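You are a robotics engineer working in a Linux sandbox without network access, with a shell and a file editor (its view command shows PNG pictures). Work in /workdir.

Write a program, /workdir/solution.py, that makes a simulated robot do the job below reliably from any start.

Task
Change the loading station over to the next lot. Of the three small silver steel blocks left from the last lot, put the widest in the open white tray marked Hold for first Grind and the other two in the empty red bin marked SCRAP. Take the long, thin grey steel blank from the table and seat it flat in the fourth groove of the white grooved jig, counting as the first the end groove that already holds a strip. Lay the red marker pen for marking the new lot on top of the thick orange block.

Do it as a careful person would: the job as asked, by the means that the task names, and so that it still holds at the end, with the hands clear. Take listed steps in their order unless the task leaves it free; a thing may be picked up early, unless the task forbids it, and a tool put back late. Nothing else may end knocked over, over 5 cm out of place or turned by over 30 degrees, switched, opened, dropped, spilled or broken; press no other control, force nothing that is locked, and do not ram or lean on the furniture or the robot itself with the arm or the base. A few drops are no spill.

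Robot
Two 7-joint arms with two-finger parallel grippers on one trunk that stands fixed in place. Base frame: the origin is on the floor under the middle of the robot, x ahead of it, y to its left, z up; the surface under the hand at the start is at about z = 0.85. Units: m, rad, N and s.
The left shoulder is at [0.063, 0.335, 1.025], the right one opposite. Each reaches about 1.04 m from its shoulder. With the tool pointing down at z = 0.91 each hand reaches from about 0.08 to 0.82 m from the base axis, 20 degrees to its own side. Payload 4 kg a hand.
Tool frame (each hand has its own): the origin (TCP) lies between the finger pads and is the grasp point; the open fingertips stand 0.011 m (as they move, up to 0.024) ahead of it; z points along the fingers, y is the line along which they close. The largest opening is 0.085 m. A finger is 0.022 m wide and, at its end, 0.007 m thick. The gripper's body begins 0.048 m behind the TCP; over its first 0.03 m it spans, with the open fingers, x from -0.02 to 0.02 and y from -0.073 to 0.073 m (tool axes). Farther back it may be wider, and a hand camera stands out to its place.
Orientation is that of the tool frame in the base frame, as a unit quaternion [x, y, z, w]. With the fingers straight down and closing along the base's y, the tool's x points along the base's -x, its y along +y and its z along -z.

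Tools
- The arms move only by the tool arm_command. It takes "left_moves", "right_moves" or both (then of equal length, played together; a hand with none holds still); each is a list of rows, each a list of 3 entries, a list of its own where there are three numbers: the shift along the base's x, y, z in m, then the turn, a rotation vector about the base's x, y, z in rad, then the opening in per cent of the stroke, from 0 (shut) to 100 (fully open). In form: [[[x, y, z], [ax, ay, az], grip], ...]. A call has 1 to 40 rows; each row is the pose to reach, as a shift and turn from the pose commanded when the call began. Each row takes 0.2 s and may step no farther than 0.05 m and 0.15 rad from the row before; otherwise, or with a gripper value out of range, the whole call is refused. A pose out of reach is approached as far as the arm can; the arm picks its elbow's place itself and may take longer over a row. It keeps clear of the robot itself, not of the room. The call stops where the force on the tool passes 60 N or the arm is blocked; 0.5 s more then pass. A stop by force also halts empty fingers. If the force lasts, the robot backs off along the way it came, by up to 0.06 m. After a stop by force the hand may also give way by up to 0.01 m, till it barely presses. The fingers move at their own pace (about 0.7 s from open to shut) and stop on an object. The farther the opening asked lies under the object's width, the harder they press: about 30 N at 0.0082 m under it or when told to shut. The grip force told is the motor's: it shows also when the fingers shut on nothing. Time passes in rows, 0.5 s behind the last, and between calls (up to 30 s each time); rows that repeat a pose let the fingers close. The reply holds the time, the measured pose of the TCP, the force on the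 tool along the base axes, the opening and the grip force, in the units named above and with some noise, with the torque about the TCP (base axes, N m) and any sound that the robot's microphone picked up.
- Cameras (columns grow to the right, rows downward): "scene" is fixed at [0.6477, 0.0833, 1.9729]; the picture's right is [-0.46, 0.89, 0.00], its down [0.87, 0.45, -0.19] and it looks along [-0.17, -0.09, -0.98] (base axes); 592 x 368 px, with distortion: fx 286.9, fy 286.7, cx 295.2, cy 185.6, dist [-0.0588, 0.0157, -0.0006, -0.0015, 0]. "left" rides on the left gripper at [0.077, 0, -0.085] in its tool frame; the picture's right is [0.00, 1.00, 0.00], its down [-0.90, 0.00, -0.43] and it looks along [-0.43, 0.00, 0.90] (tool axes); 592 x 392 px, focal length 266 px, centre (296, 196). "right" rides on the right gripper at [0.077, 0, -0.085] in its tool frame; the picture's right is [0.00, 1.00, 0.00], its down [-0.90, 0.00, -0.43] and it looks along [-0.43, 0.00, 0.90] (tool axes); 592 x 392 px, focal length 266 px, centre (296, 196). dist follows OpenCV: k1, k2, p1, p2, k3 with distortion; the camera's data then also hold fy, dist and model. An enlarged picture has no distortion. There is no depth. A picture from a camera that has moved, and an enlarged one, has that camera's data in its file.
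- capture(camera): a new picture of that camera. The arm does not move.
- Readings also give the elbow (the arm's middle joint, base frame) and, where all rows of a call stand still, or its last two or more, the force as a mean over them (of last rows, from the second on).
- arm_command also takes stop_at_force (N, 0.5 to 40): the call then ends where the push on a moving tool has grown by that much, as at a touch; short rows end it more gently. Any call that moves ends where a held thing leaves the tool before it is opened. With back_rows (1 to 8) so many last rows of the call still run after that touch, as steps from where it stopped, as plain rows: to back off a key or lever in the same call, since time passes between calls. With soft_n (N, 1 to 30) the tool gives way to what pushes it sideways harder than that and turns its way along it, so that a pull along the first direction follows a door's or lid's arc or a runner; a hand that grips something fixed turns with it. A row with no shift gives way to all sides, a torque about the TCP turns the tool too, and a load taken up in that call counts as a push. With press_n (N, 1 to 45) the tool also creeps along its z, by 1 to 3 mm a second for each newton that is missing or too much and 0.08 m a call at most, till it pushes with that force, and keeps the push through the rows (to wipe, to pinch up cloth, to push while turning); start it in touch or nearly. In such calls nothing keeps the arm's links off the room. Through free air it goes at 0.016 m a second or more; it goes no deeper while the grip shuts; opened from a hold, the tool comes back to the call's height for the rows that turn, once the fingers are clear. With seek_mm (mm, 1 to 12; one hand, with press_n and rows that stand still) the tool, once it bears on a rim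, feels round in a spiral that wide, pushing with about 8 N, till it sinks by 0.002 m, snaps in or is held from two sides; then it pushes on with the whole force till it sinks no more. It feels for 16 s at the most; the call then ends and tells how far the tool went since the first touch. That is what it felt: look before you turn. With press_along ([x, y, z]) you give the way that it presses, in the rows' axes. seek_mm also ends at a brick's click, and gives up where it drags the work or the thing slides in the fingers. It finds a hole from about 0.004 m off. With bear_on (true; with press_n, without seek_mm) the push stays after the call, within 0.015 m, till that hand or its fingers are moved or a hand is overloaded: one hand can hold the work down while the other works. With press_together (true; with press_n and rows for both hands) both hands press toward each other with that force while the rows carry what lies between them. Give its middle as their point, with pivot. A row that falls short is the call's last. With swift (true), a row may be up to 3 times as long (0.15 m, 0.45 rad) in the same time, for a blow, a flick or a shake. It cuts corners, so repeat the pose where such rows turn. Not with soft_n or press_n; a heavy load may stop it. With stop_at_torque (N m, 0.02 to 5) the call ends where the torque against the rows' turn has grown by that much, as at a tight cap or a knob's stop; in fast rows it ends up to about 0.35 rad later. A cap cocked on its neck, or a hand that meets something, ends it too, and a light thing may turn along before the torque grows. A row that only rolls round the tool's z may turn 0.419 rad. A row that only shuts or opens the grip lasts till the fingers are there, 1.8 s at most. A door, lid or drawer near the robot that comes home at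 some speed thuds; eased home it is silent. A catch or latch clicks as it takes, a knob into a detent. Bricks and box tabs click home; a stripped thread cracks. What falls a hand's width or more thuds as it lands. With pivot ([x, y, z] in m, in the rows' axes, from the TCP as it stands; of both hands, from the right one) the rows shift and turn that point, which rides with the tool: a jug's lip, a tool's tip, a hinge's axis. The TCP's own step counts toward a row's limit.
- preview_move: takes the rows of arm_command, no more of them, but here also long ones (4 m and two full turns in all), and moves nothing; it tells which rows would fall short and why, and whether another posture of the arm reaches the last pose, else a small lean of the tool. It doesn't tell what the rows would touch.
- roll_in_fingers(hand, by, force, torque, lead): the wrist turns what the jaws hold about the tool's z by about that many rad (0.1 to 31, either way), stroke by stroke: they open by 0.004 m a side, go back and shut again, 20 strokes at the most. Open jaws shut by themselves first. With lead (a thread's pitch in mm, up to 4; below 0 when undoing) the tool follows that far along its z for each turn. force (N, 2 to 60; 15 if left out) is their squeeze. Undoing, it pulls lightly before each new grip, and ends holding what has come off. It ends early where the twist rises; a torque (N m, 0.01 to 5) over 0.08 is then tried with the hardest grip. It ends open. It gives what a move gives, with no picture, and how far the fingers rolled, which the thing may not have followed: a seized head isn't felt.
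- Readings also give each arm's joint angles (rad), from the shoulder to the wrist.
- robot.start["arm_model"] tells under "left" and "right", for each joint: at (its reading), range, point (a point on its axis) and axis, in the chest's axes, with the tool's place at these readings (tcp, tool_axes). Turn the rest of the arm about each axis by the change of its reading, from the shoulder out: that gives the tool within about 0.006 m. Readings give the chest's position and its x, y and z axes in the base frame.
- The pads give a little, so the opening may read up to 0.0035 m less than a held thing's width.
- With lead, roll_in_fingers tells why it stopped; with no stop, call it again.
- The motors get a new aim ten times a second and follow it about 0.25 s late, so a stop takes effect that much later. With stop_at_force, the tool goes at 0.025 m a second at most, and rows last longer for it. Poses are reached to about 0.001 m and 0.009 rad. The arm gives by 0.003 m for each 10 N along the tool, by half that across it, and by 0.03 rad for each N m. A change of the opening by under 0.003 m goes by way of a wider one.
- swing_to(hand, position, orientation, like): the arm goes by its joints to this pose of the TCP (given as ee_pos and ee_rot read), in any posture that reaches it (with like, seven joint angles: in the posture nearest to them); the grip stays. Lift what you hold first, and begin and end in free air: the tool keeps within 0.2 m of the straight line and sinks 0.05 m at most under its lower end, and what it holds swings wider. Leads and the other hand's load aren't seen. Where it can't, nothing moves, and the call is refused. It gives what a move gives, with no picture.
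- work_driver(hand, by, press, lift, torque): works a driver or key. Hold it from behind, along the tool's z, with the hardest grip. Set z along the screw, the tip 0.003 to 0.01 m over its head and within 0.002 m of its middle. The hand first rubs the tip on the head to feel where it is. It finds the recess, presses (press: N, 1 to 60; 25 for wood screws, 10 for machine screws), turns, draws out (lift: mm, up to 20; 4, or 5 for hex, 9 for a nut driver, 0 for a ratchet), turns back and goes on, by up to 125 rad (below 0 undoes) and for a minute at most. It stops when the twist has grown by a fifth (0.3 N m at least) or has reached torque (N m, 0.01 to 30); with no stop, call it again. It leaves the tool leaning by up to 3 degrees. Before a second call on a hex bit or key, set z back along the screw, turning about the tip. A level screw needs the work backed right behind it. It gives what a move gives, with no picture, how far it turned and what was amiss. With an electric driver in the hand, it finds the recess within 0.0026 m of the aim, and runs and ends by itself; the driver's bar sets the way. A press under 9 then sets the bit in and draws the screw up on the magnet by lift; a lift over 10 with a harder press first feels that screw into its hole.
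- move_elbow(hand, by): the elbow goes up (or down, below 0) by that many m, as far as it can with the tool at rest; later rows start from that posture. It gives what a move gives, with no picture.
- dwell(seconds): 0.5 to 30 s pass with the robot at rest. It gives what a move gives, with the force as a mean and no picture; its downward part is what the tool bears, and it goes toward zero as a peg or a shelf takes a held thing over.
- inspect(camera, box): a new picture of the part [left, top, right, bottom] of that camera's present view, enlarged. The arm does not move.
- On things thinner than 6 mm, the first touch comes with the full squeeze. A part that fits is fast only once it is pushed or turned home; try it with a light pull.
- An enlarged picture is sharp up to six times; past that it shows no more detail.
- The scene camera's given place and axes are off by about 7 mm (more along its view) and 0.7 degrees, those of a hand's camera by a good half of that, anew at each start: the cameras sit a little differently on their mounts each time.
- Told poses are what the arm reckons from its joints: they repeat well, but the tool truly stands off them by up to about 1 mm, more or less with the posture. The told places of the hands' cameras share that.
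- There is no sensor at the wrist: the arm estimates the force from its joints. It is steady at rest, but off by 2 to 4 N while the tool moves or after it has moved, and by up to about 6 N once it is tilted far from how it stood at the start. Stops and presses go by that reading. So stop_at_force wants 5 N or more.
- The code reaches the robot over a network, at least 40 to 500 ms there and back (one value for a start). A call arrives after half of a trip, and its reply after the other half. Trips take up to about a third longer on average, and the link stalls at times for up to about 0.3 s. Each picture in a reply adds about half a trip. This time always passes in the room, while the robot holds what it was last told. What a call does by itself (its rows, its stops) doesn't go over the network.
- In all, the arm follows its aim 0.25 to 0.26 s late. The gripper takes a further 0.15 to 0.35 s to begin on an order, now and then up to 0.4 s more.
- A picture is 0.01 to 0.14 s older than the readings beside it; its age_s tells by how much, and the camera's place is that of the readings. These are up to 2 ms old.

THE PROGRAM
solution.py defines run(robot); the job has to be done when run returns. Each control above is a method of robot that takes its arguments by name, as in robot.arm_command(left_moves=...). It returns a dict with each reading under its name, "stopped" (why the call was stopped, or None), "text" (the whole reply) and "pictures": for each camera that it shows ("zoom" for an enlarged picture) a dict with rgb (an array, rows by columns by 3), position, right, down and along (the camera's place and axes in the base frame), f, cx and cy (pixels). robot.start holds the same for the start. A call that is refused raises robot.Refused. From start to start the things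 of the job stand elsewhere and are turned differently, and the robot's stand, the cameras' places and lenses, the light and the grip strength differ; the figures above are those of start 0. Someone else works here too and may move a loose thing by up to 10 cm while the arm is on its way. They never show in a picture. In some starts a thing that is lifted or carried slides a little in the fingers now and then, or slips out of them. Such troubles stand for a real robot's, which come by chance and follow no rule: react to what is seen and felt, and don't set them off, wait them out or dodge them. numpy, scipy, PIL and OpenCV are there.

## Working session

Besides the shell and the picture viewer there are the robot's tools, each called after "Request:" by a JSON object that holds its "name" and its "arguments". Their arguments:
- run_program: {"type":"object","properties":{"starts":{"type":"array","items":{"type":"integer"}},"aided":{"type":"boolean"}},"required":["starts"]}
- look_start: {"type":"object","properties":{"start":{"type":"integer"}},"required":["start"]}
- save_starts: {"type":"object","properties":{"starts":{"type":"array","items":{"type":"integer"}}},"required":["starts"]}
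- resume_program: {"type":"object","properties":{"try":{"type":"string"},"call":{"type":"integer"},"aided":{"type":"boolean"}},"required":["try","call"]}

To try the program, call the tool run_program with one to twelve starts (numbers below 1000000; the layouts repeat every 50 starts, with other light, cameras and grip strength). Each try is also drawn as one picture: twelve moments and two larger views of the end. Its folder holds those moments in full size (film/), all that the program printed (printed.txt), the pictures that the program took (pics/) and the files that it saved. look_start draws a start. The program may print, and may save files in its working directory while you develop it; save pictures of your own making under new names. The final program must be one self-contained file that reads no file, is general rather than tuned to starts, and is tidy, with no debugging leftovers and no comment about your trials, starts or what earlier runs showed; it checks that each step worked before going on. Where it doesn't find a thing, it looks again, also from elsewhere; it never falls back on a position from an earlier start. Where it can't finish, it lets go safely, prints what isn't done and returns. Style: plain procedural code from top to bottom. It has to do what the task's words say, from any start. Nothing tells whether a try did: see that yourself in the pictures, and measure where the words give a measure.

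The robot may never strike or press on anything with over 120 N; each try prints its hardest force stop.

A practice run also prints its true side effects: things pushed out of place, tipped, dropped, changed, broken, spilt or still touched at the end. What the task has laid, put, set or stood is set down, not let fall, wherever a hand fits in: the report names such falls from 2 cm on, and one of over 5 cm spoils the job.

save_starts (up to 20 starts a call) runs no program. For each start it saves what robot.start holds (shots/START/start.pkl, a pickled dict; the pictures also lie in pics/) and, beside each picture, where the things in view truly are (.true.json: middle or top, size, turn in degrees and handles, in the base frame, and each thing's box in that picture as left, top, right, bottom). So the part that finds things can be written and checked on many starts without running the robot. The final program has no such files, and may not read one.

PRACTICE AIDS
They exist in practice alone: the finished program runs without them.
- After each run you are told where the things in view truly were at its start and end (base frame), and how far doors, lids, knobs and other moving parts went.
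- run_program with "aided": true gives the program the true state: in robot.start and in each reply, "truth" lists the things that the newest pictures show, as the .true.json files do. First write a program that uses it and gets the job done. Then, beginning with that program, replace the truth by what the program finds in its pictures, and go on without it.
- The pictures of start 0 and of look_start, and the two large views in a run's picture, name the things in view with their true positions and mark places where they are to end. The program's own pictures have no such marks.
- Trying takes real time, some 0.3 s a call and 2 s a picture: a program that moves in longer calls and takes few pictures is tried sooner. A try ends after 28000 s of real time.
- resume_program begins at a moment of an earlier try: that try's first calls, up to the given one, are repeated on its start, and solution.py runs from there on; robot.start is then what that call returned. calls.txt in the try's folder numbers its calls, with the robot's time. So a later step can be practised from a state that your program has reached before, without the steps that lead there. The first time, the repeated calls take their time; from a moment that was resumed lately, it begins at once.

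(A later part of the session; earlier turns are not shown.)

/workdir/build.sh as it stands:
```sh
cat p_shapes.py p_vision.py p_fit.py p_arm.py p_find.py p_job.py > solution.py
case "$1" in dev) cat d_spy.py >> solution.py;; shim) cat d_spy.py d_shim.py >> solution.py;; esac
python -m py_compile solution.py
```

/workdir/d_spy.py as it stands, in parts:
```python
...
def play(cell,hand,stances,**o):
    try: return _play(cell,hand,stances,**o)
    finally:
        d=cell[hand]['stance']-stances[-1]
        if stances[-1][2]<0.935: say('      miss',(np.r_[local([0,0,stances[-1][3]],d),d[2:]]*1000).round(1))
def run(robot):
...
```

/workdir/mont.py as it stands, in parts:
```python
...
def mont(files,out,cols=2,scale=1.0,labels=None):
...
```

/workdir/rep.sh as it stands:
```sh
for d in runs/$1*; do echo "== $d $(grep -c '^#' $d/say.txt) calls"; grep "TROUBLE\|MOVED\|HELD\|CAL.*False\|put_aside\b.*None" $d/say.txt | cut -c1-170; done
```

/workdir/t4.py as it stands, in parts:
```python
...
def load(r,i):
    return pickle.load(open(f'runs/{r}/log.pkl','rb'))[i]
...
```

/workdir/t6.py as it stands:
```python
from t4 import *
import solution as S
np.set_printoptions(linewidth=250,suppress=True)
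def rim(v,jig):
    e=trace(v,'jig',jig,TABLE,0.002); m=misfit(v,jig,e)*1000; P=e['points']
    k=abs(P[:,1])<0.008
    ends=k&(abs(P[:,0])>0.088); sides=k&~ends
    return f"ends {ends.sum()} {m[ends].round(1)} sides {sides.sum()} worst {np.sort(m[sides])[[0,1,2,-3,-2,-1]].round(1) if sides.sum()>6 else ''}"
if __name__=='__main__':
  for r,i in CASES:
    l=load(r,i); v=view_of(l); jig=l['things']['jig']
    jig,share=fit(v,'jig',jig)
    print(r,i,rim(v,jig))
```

```bash
cd /workdir; ./rep.sh 030; grep  "drag\|DRAG\|MOVED" -A1 runs/030*/say.txt | cut -c1-200; grep -A1 "seat_blank\|set_down" runs/030*/say.txt | grep -v "^--" | cut -c1-120 | head -30
```

```text
== runs/030_start10 121 calls
   MOVED blank [0.387 0.117 3.072] [0.364 0.119 3.072]
   HELD [-15.4    0.36   0.  ] plan [-17.   0.   0.] true [-17.62  -0.08   0.35]
   MOVED marker [0.416 0.171 0.14 ] [0.441 0.175 0.14 ]
   MOVED block 10 [ 0.273 -0.293 -1.518] [ 0.249 -0.294 -1.536]
   TROUBLE RESULT still_there False
#29 84.7 r move/travel/drag_clear 16r g0 [0.3872, 0.1174, 0.904] F [0.4, -0.2, 0.5] gap 0.0 19.2 j [0.6, 0.8, -0.7, 1.3, 0.5, 1.2, 0.2] 
      miss [-0.  -0.1  0.  -0.9 -5.8 -5.5]
--
#31 90.0 r <genexpr>/lower/drag_clear 17r g0 [0.3866, 0.1171, 0.8757] F [0.1, 0.2, 2.1] gap 0.0 14.5 j [0.6, 0.8, -0.7, 1.3, 0.5, 1.2, 0.2] ['stopped in row 17 (right hand): the force on the tool chan
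      miss [ 0.3 -0.6  5.7 -0.9 -5.8 -5.5]
#32 92.6 r drag_clear/take/take 9r g0 [0.3646, 0.1199, 0.8755] F [2.7, 0.1, 7.6] gap 0.0 13.9 j [0.6, 0.8, -0.6, 1.4, 0.5, 1.1, 0.1] 
      miss [-1.4  2.7 -0.2  0.4 13.1  9.5]
#33 94.2 r move/drag_clear/take 4r g0 [0.3628, 0.1186, 0.896] F [0.4, 0.6, -1.6] gap 0.0 19.4 j [0.6, 0.8, -0.7, 1.4, 0.5, 1.1, 0.2] 
      miss [ 1.4 -1.8 -4.5  4.3 -5.7  0.2]
--
   MOVED blank [0.387 0.117 3.072] [0.364 0.119 3.072]
#36 PIC 16 left find:['blank']
--
   DRAG marker ('left', (array([0.41633391, 0.17329343, 0.868     , 0.13129859, 0.        ,
       0.        ]), array([0.44111872, 0.17656647, 0.868     , 0.13129859, 0.        ,
--
#64 171.0 l move/travel/drag_clear 2r g0 [0.4162, 0.1735, 0.9202] F [0.3, 0.7, 2.2] gap 0.0 10.2 j [0.5, 0.3, 0.1, 1.9, -0.0, 0.9, 2.6] 
      miss [-0.   0.1  0.2 -1.2  4.3 -3.7]
--
#66 176.7 l <genexpr>/lower/drag_clear 18r g0 [0.4161, 0.1724, 0.8909] F [0.2, 1.8, 2.2] gap 0.0 14.3 j [0.4, 0.4, 0.0, 1.9, -0.0, 0.8, 2.6] ['stopped in row 18 (left hand): the force on the tool chan
      miss [-0.4 -0.8  4.9 -1.2 -4.1  1.7]
#67 179.3 l drag_clear/take/do_step 9r g0 [0.4417, 0.1769, 0.8907] F [-1.5, 0.7, 8.0] gap 0.0 13.9 j [0.4, 0.4, 0.0, 1.9, -0.0, 0.8, 2.7] 
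      miss [ 0.8  0.2 -0.2  2.8  6.1 -1.6]
#68 180.9 l move/drag_clear/take 4r g0 [0.4415, 0.1777, 0.9136] F [0.4, 1.6, 0.3] gap 0.0 19.6 j [0.4, 0.4, 0.0, 1.8, -0.0, 0.9, 2.6] 
      miss [-0.1  0.9 -2.1  0.  -0.1  2. ]
--
   MOVED marker [0.416 0.171 0.14 ] [0.441 0.175 0.14 ]
#70 PIC 23 left find:['marker']
--
   DRAG block 10 ('right', (array([ 0.27261508, -0.29392664,  0.86065   , -1.52793918, -0.14986227,
       -0.0064266 ]), array([ 0.24763804, -0.29499774,  0.86065   , -1.52793918, -0.14986227,
--
#96 236.4 r move/travel/drag_clear 3r g0 [0.2768, -0.2935, 0.9125] F [0.2, 0.9, -0.2] gap 0.0 19.2 j [-0.3, 0.1, -0.4, 2.2, 0.0, 0.9, 1.4] 
      miss [-0.3  0.6  0.1  2.5 -0.1  3. ]
--
#98 242.1 r <genexpr>/lower/drag_clear 18r g0 [0.2759, -0.2938, 0.883] F [0.3, 1.4, 0.4] gap 0.0 18.8 j [-0.2, 0.2, -0.4, 2.3, 0.1, 0.8, 1.4] ['stopped in row 18 (right hand): the force on the tool ch
      miss [-0.1 -0.3  4.6  2.5 -0.1  3. ]
#99 244.7 r drag_clear/take/do_step 9r g0 [0.2519, -0.2945, 0.883] F [1.2, -0.1, 8.4] gap 0.0 18.9 j [-0.2, 0.2, -0.4, 2.4, 0.1, 0.8, 1.4] 
      miss [-0.1  0.8 -0.  -6.   2.9 -7.6]
#100 246.2 r move/drag_clear/take 4r g0 [0.2508, -0.2944, 0.9059] F [0.1, 1.1, -0.1] gap 0.0 18.8 j [-0.2, 0.1, -0.4, 2.3, 0.0, 0.9, 1.4] 
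      miss [-0.1 -1.2 -2.1  0.  -2.8 -2.9]
--
   MOVED block 10 [ 0.273 -0.293 -1.518] [ 0.249 -0.294 -1.536]
#102 PIC 30 right find:['block 10', 'block 5']
#49 146.2 r move/seat_blank/g 4r g8 [0.4131, -0.1357, 0.9473] F [-0.5, 1.6, -0.5] gap 0.0119 13.9 j [0.6, 0.2, -0.0, 2.1
      miss [-0.4 -0.7  0.2  2.2  5.3  2.4]
#50 PIC 19 right seat_blank:jig
   jig err -0.4,-0.9mm -0.0deg
#51 147.6 r move/seat_blank/g 1r g8 [0.4133, -0.1371, 0.9425] F [-0.2, 0.4, 0.6] gap 0.0119 14.2 j [0.6, 0.2, -0.0, 2.1,
      miss [-0.   0.5  0.3  2.6 -6.9  0.5]
#52 148.6 r move/set_down/seat_blank 1r g8 [0.4133, -0.1363, 0.9419] F [-0.7, -0.5, 0.1] gap 0.0119 14.0 j [0.6, 0.2, -0
      miss [-0.3 -0.3 -0.2 -3.5  5.3  3.6]
#53 151.3 r <genexpr>/lower/set_down 16r g8 [0.413, -0.1365, 0.9324] F [0.2, -0.7, 1.3] gap 0.0119 14.2 j [0.6, 0.2, -0.
      miss [ 0.  -0.  13.2 -3.5  3.3 -0.5]
#54 152.9 r set_down/seat_blank/g 2r g23 [0.4131, -0.1365, 0.9324] F [0.6, 0.2, 0.6] gap 0.0197 0.1 j [0.6, 0.2, -0.0, 2
#55 154.0 r move/set_down/seat_blank 2r g23 [0.4127, -0.1366, 0.9476] F [-0.2, 0.5, -0.6] gap 0.0197 0.1 j [0.6, 0.2, -0
      miss [ 0.3 -0.   0.4  4.6  3.   2.8]
#56 155.1 r move/set_down/seat_blank 1r g23 [0.4128, -0.1363, 0.9674] F [-0.2, 1.1, -0.3] gap 0.0197 0.1 j [0.6, 0.2, -0
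#57 156.7 r move/travel/go_over 4r g100 [0.4355, -0.1368, 1.0241] F [-0.2, 0.5, -0.8] gap 0.0853 0.0 j [0.4, 0.3, -0.0, 
   RESULT seat_blank True
#59 160.9 r move/travel/park 14r g100 [0.3805, -0.6505, 1.0838] F [0.5, 0.5, 0.6] gap 0.0853 0.0 j [-0.6, 0.3, 0.3, 1.3,
#82 202.7 l move/set_down/lay_on 1r g0 [0.4586, 0.051, 0.951] F [2.2, 1.4, 0.0] gap 0.0165 24.2 j [0.6, 0.5, -0.0, 1.5, 
      miss [-0.9 -0.5  0.  -2.  -8.   4. ]
#83 204.0 l <genexpr>/lower/set_down 3r g0 [0.4587, 0.0517, 0.9362] F [1.0, -1.3, 0.7] gap 0.0165 23.5 j [0.6, 0.5, -0.0
      miss [-0.6  0.1  0.2 -2.   2.  -0. ]
#84 207.0 l <genexpr>/lower/set_down 13r g0 [0.4596, 0.0519, 0.9261] F [2.2, -0.2, 0.7] gap 0.0165 24.1 j [0.6, 0.5, -0.
      miss [ 0.3  0.3  8.1 -2.  -0.  -0. ]
#85 208.6 l set_down/lay_on/g 2r g29 [0.4595, 0.0519, 0.9261] F [2.0, -0.1, -0.2] gap 0.0243 0.1 j [0.6, 0.5, -0.0, 1.6,
#86 209.9 l move/set_down/lay_on 3r g29 [0.4597, 0.0517, 0.9459] F [0.8, 0.6, 0.0] gap 0.0243 0.0 j [0.6, 0.5, -0.0, 1.5
      miss [ 0.4  0.  -0.1 -2.  -0.  -2. ]
#87 211.0 l move/set_down/lay_on 1r g29 [0.4597, 0.0515, 0.9658] F [0.6, -0.2, -0.6] gap 0.0243 0.1 j [0.6, 0.5, -0.0, 1
#89 215.5 l move/travel/go_over 2r g100 [0.4584, 0.0421, 1.0424] F [0.7, 0.3, -2.5] gap 0.0848 0.1 j [0.6, 0.4, -0.1, 1.
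#113 273.9 r move/set_down/put_in 1r g0 [0.6618, -0.1737, 1.0147] F [0.4, 0.3, 1.7] gap 0.01 24.1 j [0.0, 0.9, -0.9, 0.7
#114 279.6 r <genexpr>/lower/set_down 25r g0 [0.6618, -0.1728, 0.8915] F [-0.8, -0.4, 1.2] gap 0.01 24.3 j [-0.1, 1.0, -
```

```bash
cd /workdir && sed -i 's/if stances\[-1\]\[2\]<0.935: say/if 0: say/' d_spy.py && ./build.sh dev; mkdir -p old/v5; cp p_*.py old/v5
```

```text
(no output)
```

Request:
{"name": "run_program", "arguments": {"starts": [5,16,17,18,19,20], "aided": true}}

```text
start 5: the program ran to its end; ended at 351 s after 149 calls; force stops 0; side effects: none; picture: runs/031_start5/film.png
truly, at the start (base frame, m): gauge block middle [0.281, -0.099, 0.854], turned -143.0 degrees; scrap bin middle [0.675, -0.194, 0.907], turned 175.0 degrees; gauge block middle [0.276, -0.268, 0.854], turned 17.0 degrees; gauge block middle [0.537, 0.214, 0.854], turned 145.0 degrees; parts tray middle [0.733, 0.266, 0.876], turned -113.0 degrees; steel blank middle [0.379, 0.271, 0.851], turned 60.0 degrees; fourth jig groove top [0.486, -0.136, 0.9], turned -90.0 degrees; marker pen middle [0.34, 0.16, 0.859], turned 0.0 degrees; stop block middle [0.509, 0.041, 0.875], turned -90.0 degrees; loading jig middle [0.486, -0.156, 0.878], turned -90.0 degrees; ground strip middle [0.486, -0.03, 0.902], turned 0.0 degrees; plastic guide middle [0.42, -0.443, 0.86], turned -91.0 degrees; plastic spacer middle [0.407, -0.461, 0.86], turned -91.0 degrees; plastic spacer middle [0.418, -0.469, 0.862], turned -95.0 degrees; plastic spacer middle [0.41, -0.469, 0.86], turned -91.0 degrees
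truly, at the end (base frame, m): gauge block middle [0.667, -0.192, 0.858], turned -5.0 degrees; scrap bin middle [0.675, -0.194, 0.907], turned 175.0 degrees; gauge block middle [0.672, -0.153, 0.858], turned 176.0 degrees; gauge block middle [0.707, 0.255, 0.858], turned 157.0 degrees; parts tray middle [0.733, 0.266, 0.876], turned -113.0 degrees; steel blank middle [0.486, -0.137, 0.902], turned -180.0 degrees; fourth jig groove top [0.486, -0.136, 0.9], turned -90.0 degrees; marker pen middle [0.509, 0.047, 0.908], turned 0.0 degrees; stop block middle [0.509, 0.041, 0.875], turned -90.0 degrees; acrylic frame middle [0.418, -0.612, 0.854], turned -92.0 degrees; microfibre cloth middle [0.441, 0.619, 0.853], its own corners [[0.267, 0.78, 0.853], [0.282, 0.456, 0.854], [0.605, 0.465, 0.853], [0.59, 0.788, 0.855]], 100% lying open; plastic guide middle [0.42, -0.545, 0.86], turned -92.0 degrees; plastic spacer middle [0.416, -0.492, 0.86], turned -91.0 degrees; plastic spacer middle [0.406, -0.484, 0.862], turned -95.0 degrees; plastic spacer middle [0.407, -0.484, 0.86], turned -91.0 degrees; plastic spacer middle [0.415, -0.477, 0.86], turned -91.0 degrees
truly, parts that move: line two start button slides from 0 (shut) to 4 (open) mm: -0 at the start, -0 to -0 on the way, -0 at the end; line two direction switch turns from -45 (shut) to 45 (open) degrees: 0 at the start, 0 to 0 on the way, 0 at the end

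start 16: the program ran to its end; ended at 267 s after 128 calls; force stops 0; side effects: none; picture: runs/031_start16/film.png
truly, at the start (base frame, m): gauge block middle [0.32, -0.143, 0.854], turned 123.0 degrees; scrap bin middle [0.66, -0.261, 0.907], turned 0.0 degrees; gauge block middle [0.302, -0.302, 0.854], turned -85.0 degrees; gauge block middle [0.572, 0.126, 0.854], turned -136.0 degrees; parts tray middle [0.762, 0.245, 0.876], turned -72.0 degrees; steel blank middle [0.297, 0.142, 0.851], turned -102.0 degrees; fourth jig groove top [0.486, -0.186, 0.9], turned -90.0 degrees; marker pen middle [0.406, 0.18, 0.859], turned -96.0 degrees; stop block middle [0.509, -0.009, 0.875], turned -90.0 degrees; loading jig middle [0.486, -0.205, 0.878], turned -90.0 degrees; ground strip middle [0.486, -0.079, 0.902], turned 0.0 degrees; plastic guide middle [0.42, -0.493, 0.86], turned -91.0 degrees; plastic spacer middle [0.408, -0.511, 0.86], turned -91.0 degrees; plastic spacer middle [0.418, -0.519, 0.862], turned -94.0 degrees; plastic spacer middle [0.41, -0.519, 0.86], turned -91.0 degrees; plastic spacer middle [0.415, -0.527, 0.86], turned -91.0 degrees
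truly, at the end (base frame, m): gauge block middle [0.661, -0.302, 0.858], turned 0.0 degrees; scrap bin middle [0.66, -0.261, 0.907], turned 0.0 degrees; gauge block middle [0.661, -0.262, 0.858], turned 180.0 degrees; gauge block middle [0.712, 0.27, 0.858], turned -162.0 degrees; parts tray middle [0.762, 0.245, 0.876], turned -72.0 degrees; steel blank middle [0.486, -0.186, 0.902], turned -180.0 degrees; fourth jig groove top [0.486, -0.186, 0.9], turned -90.0 degrees; marker pen middle [0.51, 0.001, 0.909], turned -180.0 degrees; stop block middle [0.509, -0.009, 0.875], turned -90.0 degrees; acrylic frame middle [0.418, -0.662, 0.854], turned -92.0 degrees; plastic guide middle [0.42, -0.595, 0.86], turned -92.0 degrees; plastic spacer middle [0.416, -0.542, 0.86], turned -91.0 degrees; microfibre cloth middle [0.441, 0.569, 0.853], its own corners [[0.267, 0.73, 0.853], [0.282, 0.406, 0.854], [0.605, 0.415, 0.853], [0.59, 0.738, 0.855]], 100% lying open; plastic spacer middle [0.406, -0.534, 0.862], turned -94.0 degrees; plastic spacer middle [0.407, -0.534, 0.86], turned -91.0 degrees; plastic spacer middle [0.415, -0.527, 0.86], turned -91.0 degrees
truly, parts that move: line two start button slides from 0 (shut) to 4 (open) mm: -0 at the start, -0 to -0 on the way, -0 at the end; line two direction switch turns from -45 (shut) to 45 (open) degrees: 0 at the start, 0 to 0 on the way, 0 at the end

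start 17: the program ran to its end; ended at 363 s after 159 calls; force stops 0; side effects: none; picture: runs/031_start17/film.png
truly, at the start (base frame, m): gauge block middle [0.315, -0.187, 0.854], turned 154.0 degrees; scrap bin middle [0.684, -0.308, 0.907], turned -174.0 degrees; gauge block middle [0.27, -0.282, 0.854], turned 29.0 degrees; gauge block middle [0.595, 0.14, 0.854], turned 84.0 degrees; parts tray middle [0.749, 0.196, 0.876], turned -1.0 degrees; steel blank middle [0.378, 0.158, 0.851], turned -24.0 degrees; fourth jig groove top [0.486, -0.236, 0.9], turned -90.0 degrees; marker pen middle [0.49, 0.083, 0.859], turned 4.0 degrees; stop block middle [0.529, -0.04, 0.875], turned 88.0 degrees; ground strip middle [0.486, -0.129, 0.902], turned 0.0 degrees; loading jig middle [0.486, -0.255, 0.878], turned -90.0 degrees
truly, at the end (base frame, m): scrap bin middle [0.685, -0.308, 0.907], turned -175.0 degrees; gauge block middle [0.67, -0.27, 0.858], turned -175.0 degrees; gauge block middle [0.754, 0.197, 0.858], turned 89.0 degrees; parts tray middle [0.749, 0.196, 0.876], turned -1.0 degrees; steel blank middle [0.487, -0.236, 0.902], turned 0.0 degrees; fourth jig groove top [0.486, -0.236, 0.9], turned -90.0 degrees; marker pen middle [0.528, -0.049, 0.91], turned -3.0 degrees; stop block middle [0.529, -0.04, 0.875], turned 88.0 degrees; plastic guide middle [0.42, -0.645, 0.86], turned -92.0 degrees; plastic spacer middle [0.406, -0.584, 0.862], turned -94.0 degrees; plastic spacer middle [0.416, -0.592, 0.86], turned -91.0 degrees; plastic spacer middle [0.407, -0.584, 0.86], turned -91.0 degrees; plastic spacer middle [0.415, -0.577, 0.86], turned -91.0 degrees; acrylic frame middle [0.418, -0.712, 0.854], turned -92.0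 degrees; plastic spacer middle [0.418, -0.569, 0.862], turned -94.0 degrees; plastic spacer middle [0.41, -0.569, 0.86], turned -91.0 degrees
truly, parts that move: line two start button slides from 0 (shut) to 4 (open) mm: -0 at the start, -0 to -0 on the way, -0 at the end; line two direction switch turns from -45 (shut) to 45 (open) degrees: 0 at the start, 0 to 0 on the way, 0 at the end

start 18: the program ran to its end; ended at 274 s after 134 calls; force stops 0; side effects: none; picture: runs/031_start18/film.png
truly, at the start (base frame, m): gauge block middle [0.294, -0.167, 0.854], turned 52.0 degrees; scrap bin middle [0.66, -0.211, 0.907], turned 0.0 degrees; gauge block middle [0.311, -0.329, 0.854], turned 107.0 degrees; gauge block middle [0.533, 0.179, 0.854], turned -49.0 degrees; parts tray middle [0.725, 0.255, 0.876], turned 88.0 degrees; steel blank middle [0.278, -0.039, 0.851], turned 86.0 degrees; fourth jig groove top [0.486, -0.136, 0.9], turned -90.0 degrees; marker pen middle [0.34, 0.16, 0.859], turned 0.0 degrees; stop block middle [0.509, 0.041, 0.875], turned -90.0 degrees; loading jig middle [0.486, -0.155, 0.878], turned -90.0 degrees; ground strip middle [0.486, -0.029, 0.902], turned 0.0 degrees; plastic guide middle [0.42, -0.443, 0.86], turned -91.0 degrees
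truly, at the end (base frame, m): gauge block middle [0.66, -0.253, 0.858], turned 0.0 degrees; scrap bin middle [0.661, -0.211, 0.907], turned 0.0 degrees; gauge block middle [0.652, -0.172, 0.858], turned 180.0 degrees; gauge block middle [0.698, 0.255, 0.858], turned -1.0 degrees; parts tray middle [0.725, 0.255, 0.876], turned 88.0 degrees; steel blank middle [0.487, -0.137, 0.902], turned 0.0 degrees; fourth jig groove top [0.486, -0.136, 0.9], turned -90.0 degrees; marker pen middle [0.508, 0.048, 0.909], turned 1.0 degrees; stop block middle [0.509, 0.041, 0.875], turned -90.0 degrees; acrylic frame middle [0.418, -0.612, 0.854], turned -92.0 degrees; microfibre cloth middle [0.441, 0.619, 0.853], its own corners [[0.267, 0.78, 0.853], [0.282, 0.456, 0.854], [0.605, 0.465, 0.853], [0.59, 0.788, 0.855]], 100% lying open; plastic guide middle [0.42, -0.545, 0.86], turned -92.0 degrees; plastic spacer middle [0.416, -0.492, 0.86], turned -91.0 degrees; plastic spacer middle [0.406, -0.484, 0.862], turned -94.0 degrees; plastic spacer middle [0.407, -0.484, 0.86], turned -91.0 degrees; plastic spacer middle [0.415, -0.477, 0.86], turned -91.0 degrees
truly, parts that move: line two start button slides from 0 (shut) to 4 (open) mm: -0 at the start, -0 to -0 on the way, -0 at the end; line two direction switch turns from -45 (shut) to 45 (open) degrees: 0 at the start, 0 to 0 on the way, 0 at the end

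start 19: the program ran to its end; ended at 674 s after 178 calls; force stops 0; side effects: none; picture: runs/031_start19/film.png
truly, at the start (base frame, m): gauge block middle [0.328, -0.125, 0.854], turned 166.0 degrees; scrap bin middle [0.66, -0.311, 0.907], turned 0.0 degrees; gauge block middle [0.303, -0.226, 0.854], turned -5.0 degrees; gauge block middle [0.601, 0.09, 0.854], turned -138.0 degrees; parts tray middle [0.774, 0.182, 0.876], turned -90.0 degrees; steel blank middle [0.276, 0.049, 0.851], turned -75.0 degrees; fourth jig groove top [0.486, -0.236, 0.9], turned -90.0 degrees; marker pen middle [0.435, 0.147, 0.859], turned 84.0 degrees; stop block middle [0.509, -0.059, 0.875], turned -90.0 degrees; ground strip middle [0.486, -0.129, 0.902], turned 0.0 degrees; loading jig middle [0.486, -0.255, 0.878], turned -90.0 degrees
truly, at the end (base frame, m): scrap bin middle [0.66, -0.311, 0.907], turned 0.0 degrees; gauge block middle [0.661, -0.312, 0.858], turned 179.0 degrees; gauge block middle [0.774, 0.181, 0.858], turned 0.0 degrees; parts tray middle [0.774, 0.182, 0.876], turned -90.0 degrees; steel blank middle [0.355, -0.08, 0.881], turned -8.0 degrees; fourth jig groove top [0.486, -0.236, 0.9], turned -90.0 degrees; marker pen middle [0.507, -0.051, 0.909], turned -1.0 degrees; stop block middle [0.509, -0.059, 0.875], turned -90.0 degrees; plastic guide middle [0.42, -0.645, 0.86], turned -92.0 degrees; plastic spacer middle [0.406, -0.584, 0.862], turned -94.0 degrees; plastic spacer middle [0.416, -0.592, 0.86], turned -91.0 degrees; plastic spacer middle [0.407, -0.584, 0.86], turned -91.0 degrees; plastic spacer middle [0.415, -0.577, 0.86], turned -91.0 degrees; plastic spacer middle [0.418, -0.569, 0.862], turned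 -94.0 degrees; acrylic frame middle [0.418, -0.712, 0.854], turned -92.0 degrees; plastic spacer middle [0.41, -0.569, 0.86], turned -91.0 degrees
truly, parts that move: line two start button slides from 0 (shut) to 4 (open) mm: -0 at the start, -0 to -0 on the way, -0 at the end; line two direction switch turns from -45 (shut) to 45 (open) degrees: 0 at the start, 0 to 0 on the way, 0 at the end; line one start button slides from 0 (shut) to 4 (open) mm: -0 at the start, -0 to -0 on the way, -0 at the end
Not done: seat the blank in the fourth groove (found no blank).

start 20: the program ran to its end; ended at 305 s after 132 calls; force stops 0; side effects: none; picture: runs/031_start20/film.png
truly, at the start (base frame, m): gauge block middle [0.324, -0.182, 0.854], turned -105.0 degrees; scrap bin middle [0.681, -0.2, 0.907], turned 171.0 degrees; gauge block middle [0.307, -0.261, 0.854], turned 36.0 degrees; gauge block middle [0.525, 0.225, 0.854], turned -18.0 degrees; parts tray middle [0.723, 0.271, 0.876], turned 101.0 degrees; steel blank middle [0.277, 0.022, 0.851], turned -68.0 degrees; fourth jig groove top [0.486, -0.136, 0.9], turned -90.0 degrees; marker pen middle [0.38, 0.172, 0.859], turned -69.0 degrees; stop block middle [0.509, 0.041, 0.875], turned -90.0 degrees; ground strip middle [0.486, -0.03, 0.902], turned 0.0 degrees; loading jig middle [0.486, -0.156, 0.878], turned -90.0 degrees; plastic guide middle [0.42, -0.443, 0.86], turned -91.0 degrees
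truly, at the end (base frame, m): gauge block middle [0.672, -0.199, 0.858], turned -8.0 degrees; scrap bin middle [0.681, -0.2, 0.907], turned 171.0 degrees; gauge block middle [0.678, -0.158, 0.858], turned 171.0 degrees; gauge block middle [0.704, 0.267, 0.858], turned 12.0 degrees; parts tray middle [0.723, 0.271, 0.876], turned 101.0 degrees; steel blank middle [0.485, -0.135, 0.902], turned 0.0 degrees; fourth jig groove top [0.486, -0.136, 0.9], turned -90.0 degrees; marker pen middle [0.511, 0.048, 0.909], turned 0.0 degrees; stop block middle [0.509, 0.041, 0.875], turned -90.0 degrees; acrylic frame middle [0.418, -0.612, 0.854], turned -92.0 degrees; microfibre cloth middle [0.441, 0.619, 0.853], its own corners [[0.267, 0.78, 0.853], [0.282, 0.456, 0.854], [0.605, 0.465, 0.853], [0.59, 0.788, 0.855]], 100% lying open; plastic guide middle [0.42, -0.545, 0.86], turned -92.0 degrees; plastic spacer middle [0.416, -0.492, 0.86], turned -91.0 degrees; plastic spacer middle [0.406, -0.484, 0.862], turned -95.0 degrees; plastic spacer middle [0.407, -0.484, 0.86], turned -91.0 degrees; plastic spacer middle [0.415, -0.477, 0.86], turned -91.0 degrees
truly, parts that move: line two start button slides from 0 (shut) to 4 (open) mm: -0 at the start, -0 to -0 on the way, -0 at the end; line two direction switch turns from -45 (shut) to 45 (open) degrees: 0 at the start, 0 to 0 on the way, 0 at the end
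```

```bash
cd /workdir; sed -i 's/| cut -c1-170/| grep -v still_there | cut -c1-170/' rep.sh; ./rep.sh 031
```

```text
== runs/031_start16 127 calls
   HELD [3.68 0.16 0.57] plan [3. 0. 0.] true [ 4.57 -0.09  0.35]
== runs/031_start17 158 calls
   HELD [3.69 0.52 0.  ] plan [3. 0. 0.] true [ 2.57 -0.2   0.23]
   MOVED marker [0.49  0.083 0.07 ] [0.462 0.18  0.279]
   TROUBLE RuntimeError('it is not between the fingers')
== runs/031_start18 133 calls
   HELD [ 3.03  0.08 -1.03] plan [3. 0. 0.] true [ 1.13  1.05 -0.  ]
== runs/031_start19 177 calls
   TROUBLE RuntimeError('it slipped out of the fingers')
   MOVED blank [ 0.276  0.049 -1.309] [ 0.356 -0.079 -0.157]
== runs/031_start20 131 calls
   HELD [2.77 0.98 1.26] plan [3. 0. 0.] true [2.57 0.21 0.12]
== runs/031_start5 148 calls
   TROUBLE RuntimeError('it slipped out of the fingers')
   MOVED blank [0.379 0.271 1.047] [0.419 0.188 1.798]
   MOVED marker [0.34 0.16 0.  ] [0.34  0.152 0.   ]
   HELD [ 3.42 -0.67  0.11] plan [3. 0. 0.] true [ 2.66 -0.35  0.65]
```

```bash
cd /workdir && grep -B3 -A14 "slipped" runs/031_start19/say.txt | cut -c1-210; python - <<'EOF'
from t6 import *
L=pickle.load(open('runs/031_start19/log.pkl','rb'))
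i=[k for k,l in enumerate(L) if l['name']=="look_closely:['jig']"][0]
print(L[i+1]['true']['blank'])
mont([L[k]['pic']['rgb'][...,::-1].copy() for k in (i+1,i+2)],'pics/a.png',2,1)
EOF
```

```text
#89 215.6 r take/do_step/run 2r g8 [0.276, 0.0548, 0.8768] F [-0.1, 0.6, 5.2] gap 0.0122 18.5 j [1.5, 0.7, 0.5, 1.6, -0.1, 1.2, -2.3] 
#90 217.2 r move/pick_up/take 4r g8 [0.2756, 0.0541, 0.9002] F [0.1, 1.3, 0.6] gap 0.0122 19.1 j [1.5, 0.6, 0.5, 1.5, -0.1, 1.2, -2.3] 
#91 220.1 r move/travel/bring 14r g8 [0.4036, -0.1078, 0.9586] F [-1.1, 2.2, 0.7] gap 0.0057 0.0 j [1.0, 0.3, 0.4, 1.9, 0.1, 0.9, -1.3] ['stopped in row 11 (right hand): the held thing left the tool; the comm']
   TROUBLE RuntimeError('it slipped out of the fingers')
#92 221.1 r move/back_off/back_off 2r g8 [0.4037, -0.1074, 0.9788] F [-0.7, 0.7, -0.4] gap 0.0057 0.1 j [1.0, 0.3, 0.4, 1.8, 0.2, 1.0, -1.3] 
#93 223.1 r move/travel/go_over 6r g100 [0.4561, -0.2351, 1.04] F [-0.4, 0.9, 0.2] gap 0.0851 0.0 j [0.3, 0.2, 0.1, 1.6, -0.0, 1.3, -0.2] 
   MOVED blank [ 0.276  0.049 -1.309] [ 0.356 -0.079 -0.157]
#94 PIC 26 right look_closely:['jig']
   seen ['jig'] on table 1.0s: 1.01 jig [0.486, -0.235, -0.006] err 0.4,1.0mm -0.4deg | 0.92 jig [0.486, -0.342, 3.135] err -0.3,-105.5mm -0.4deg | 0.31 jig [0.492, -0.302, 6.204] err 5.8,-65.7mm -4.5deg
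#95 230.2 r move/travel/go_over 26r g100 [0.4087, -0.1107, 1.0537] F [0.0, 0.0, 1.0] gap 0.0851 0.1 j [0.2, 0.3, -0.5, 1.5, 0.1, 1.4, 2.4] 
#96 PIC 27 right find:['blank']
   seen ['marker'] on table 0.9s: 0.59 marker [0.433, 0.13, 4.593] err -16.6,0.3mm -0.9deg | 0.41 marker [0.451, 0.022, 5.155] err -122.6,-29.1mm 31.4deg | 0.33 marker [0.403, -0.088, 4.569] err -236.7,7.6mm -2
   seen ['blank'] on table 4.0s: 0.32 blank [0.419, 0.101, 1.286] err 34.1,188.0mm 82.7deg | 0.16 blank [0.381, -0.172, 1.562] err 38.7,-87.7mm -81.5deg | 0.15 blank [0.361, -0.076, 3.037] err 4.9,4.0mm 3.0deg
   seen ['blank'] on jig 5.9s: 0.00 blank [0.482, -0.13, -0.006] err 132.9,-30.8mm 8.7deg | 0.00 blank [0.482, -0.163, -0.003] err 137.9,-63.6mm 8.8deg | 0.00 blank [0.482, -0.198, -0.003] err 143.1,-98.2mm 8.8
   seen ['blank'] on orange block 4.3s: 
   seen ['blank'] on tray 0.0s: 
   seen ['blank'] on bin 4.4s: 
#97 252.3 r move/travel/go_over 16r g100 [0.4193, 0.1017, 0.9752] F [0.1, 0.5, 0.5] gap 0.0851 0.0 j [0.8, 0.7, -0.1, 1.2, 0.0, 1.3, 0.4] 
[  0.356       -0.079       -0.15707963   0.85         0.912      159.        ]
```

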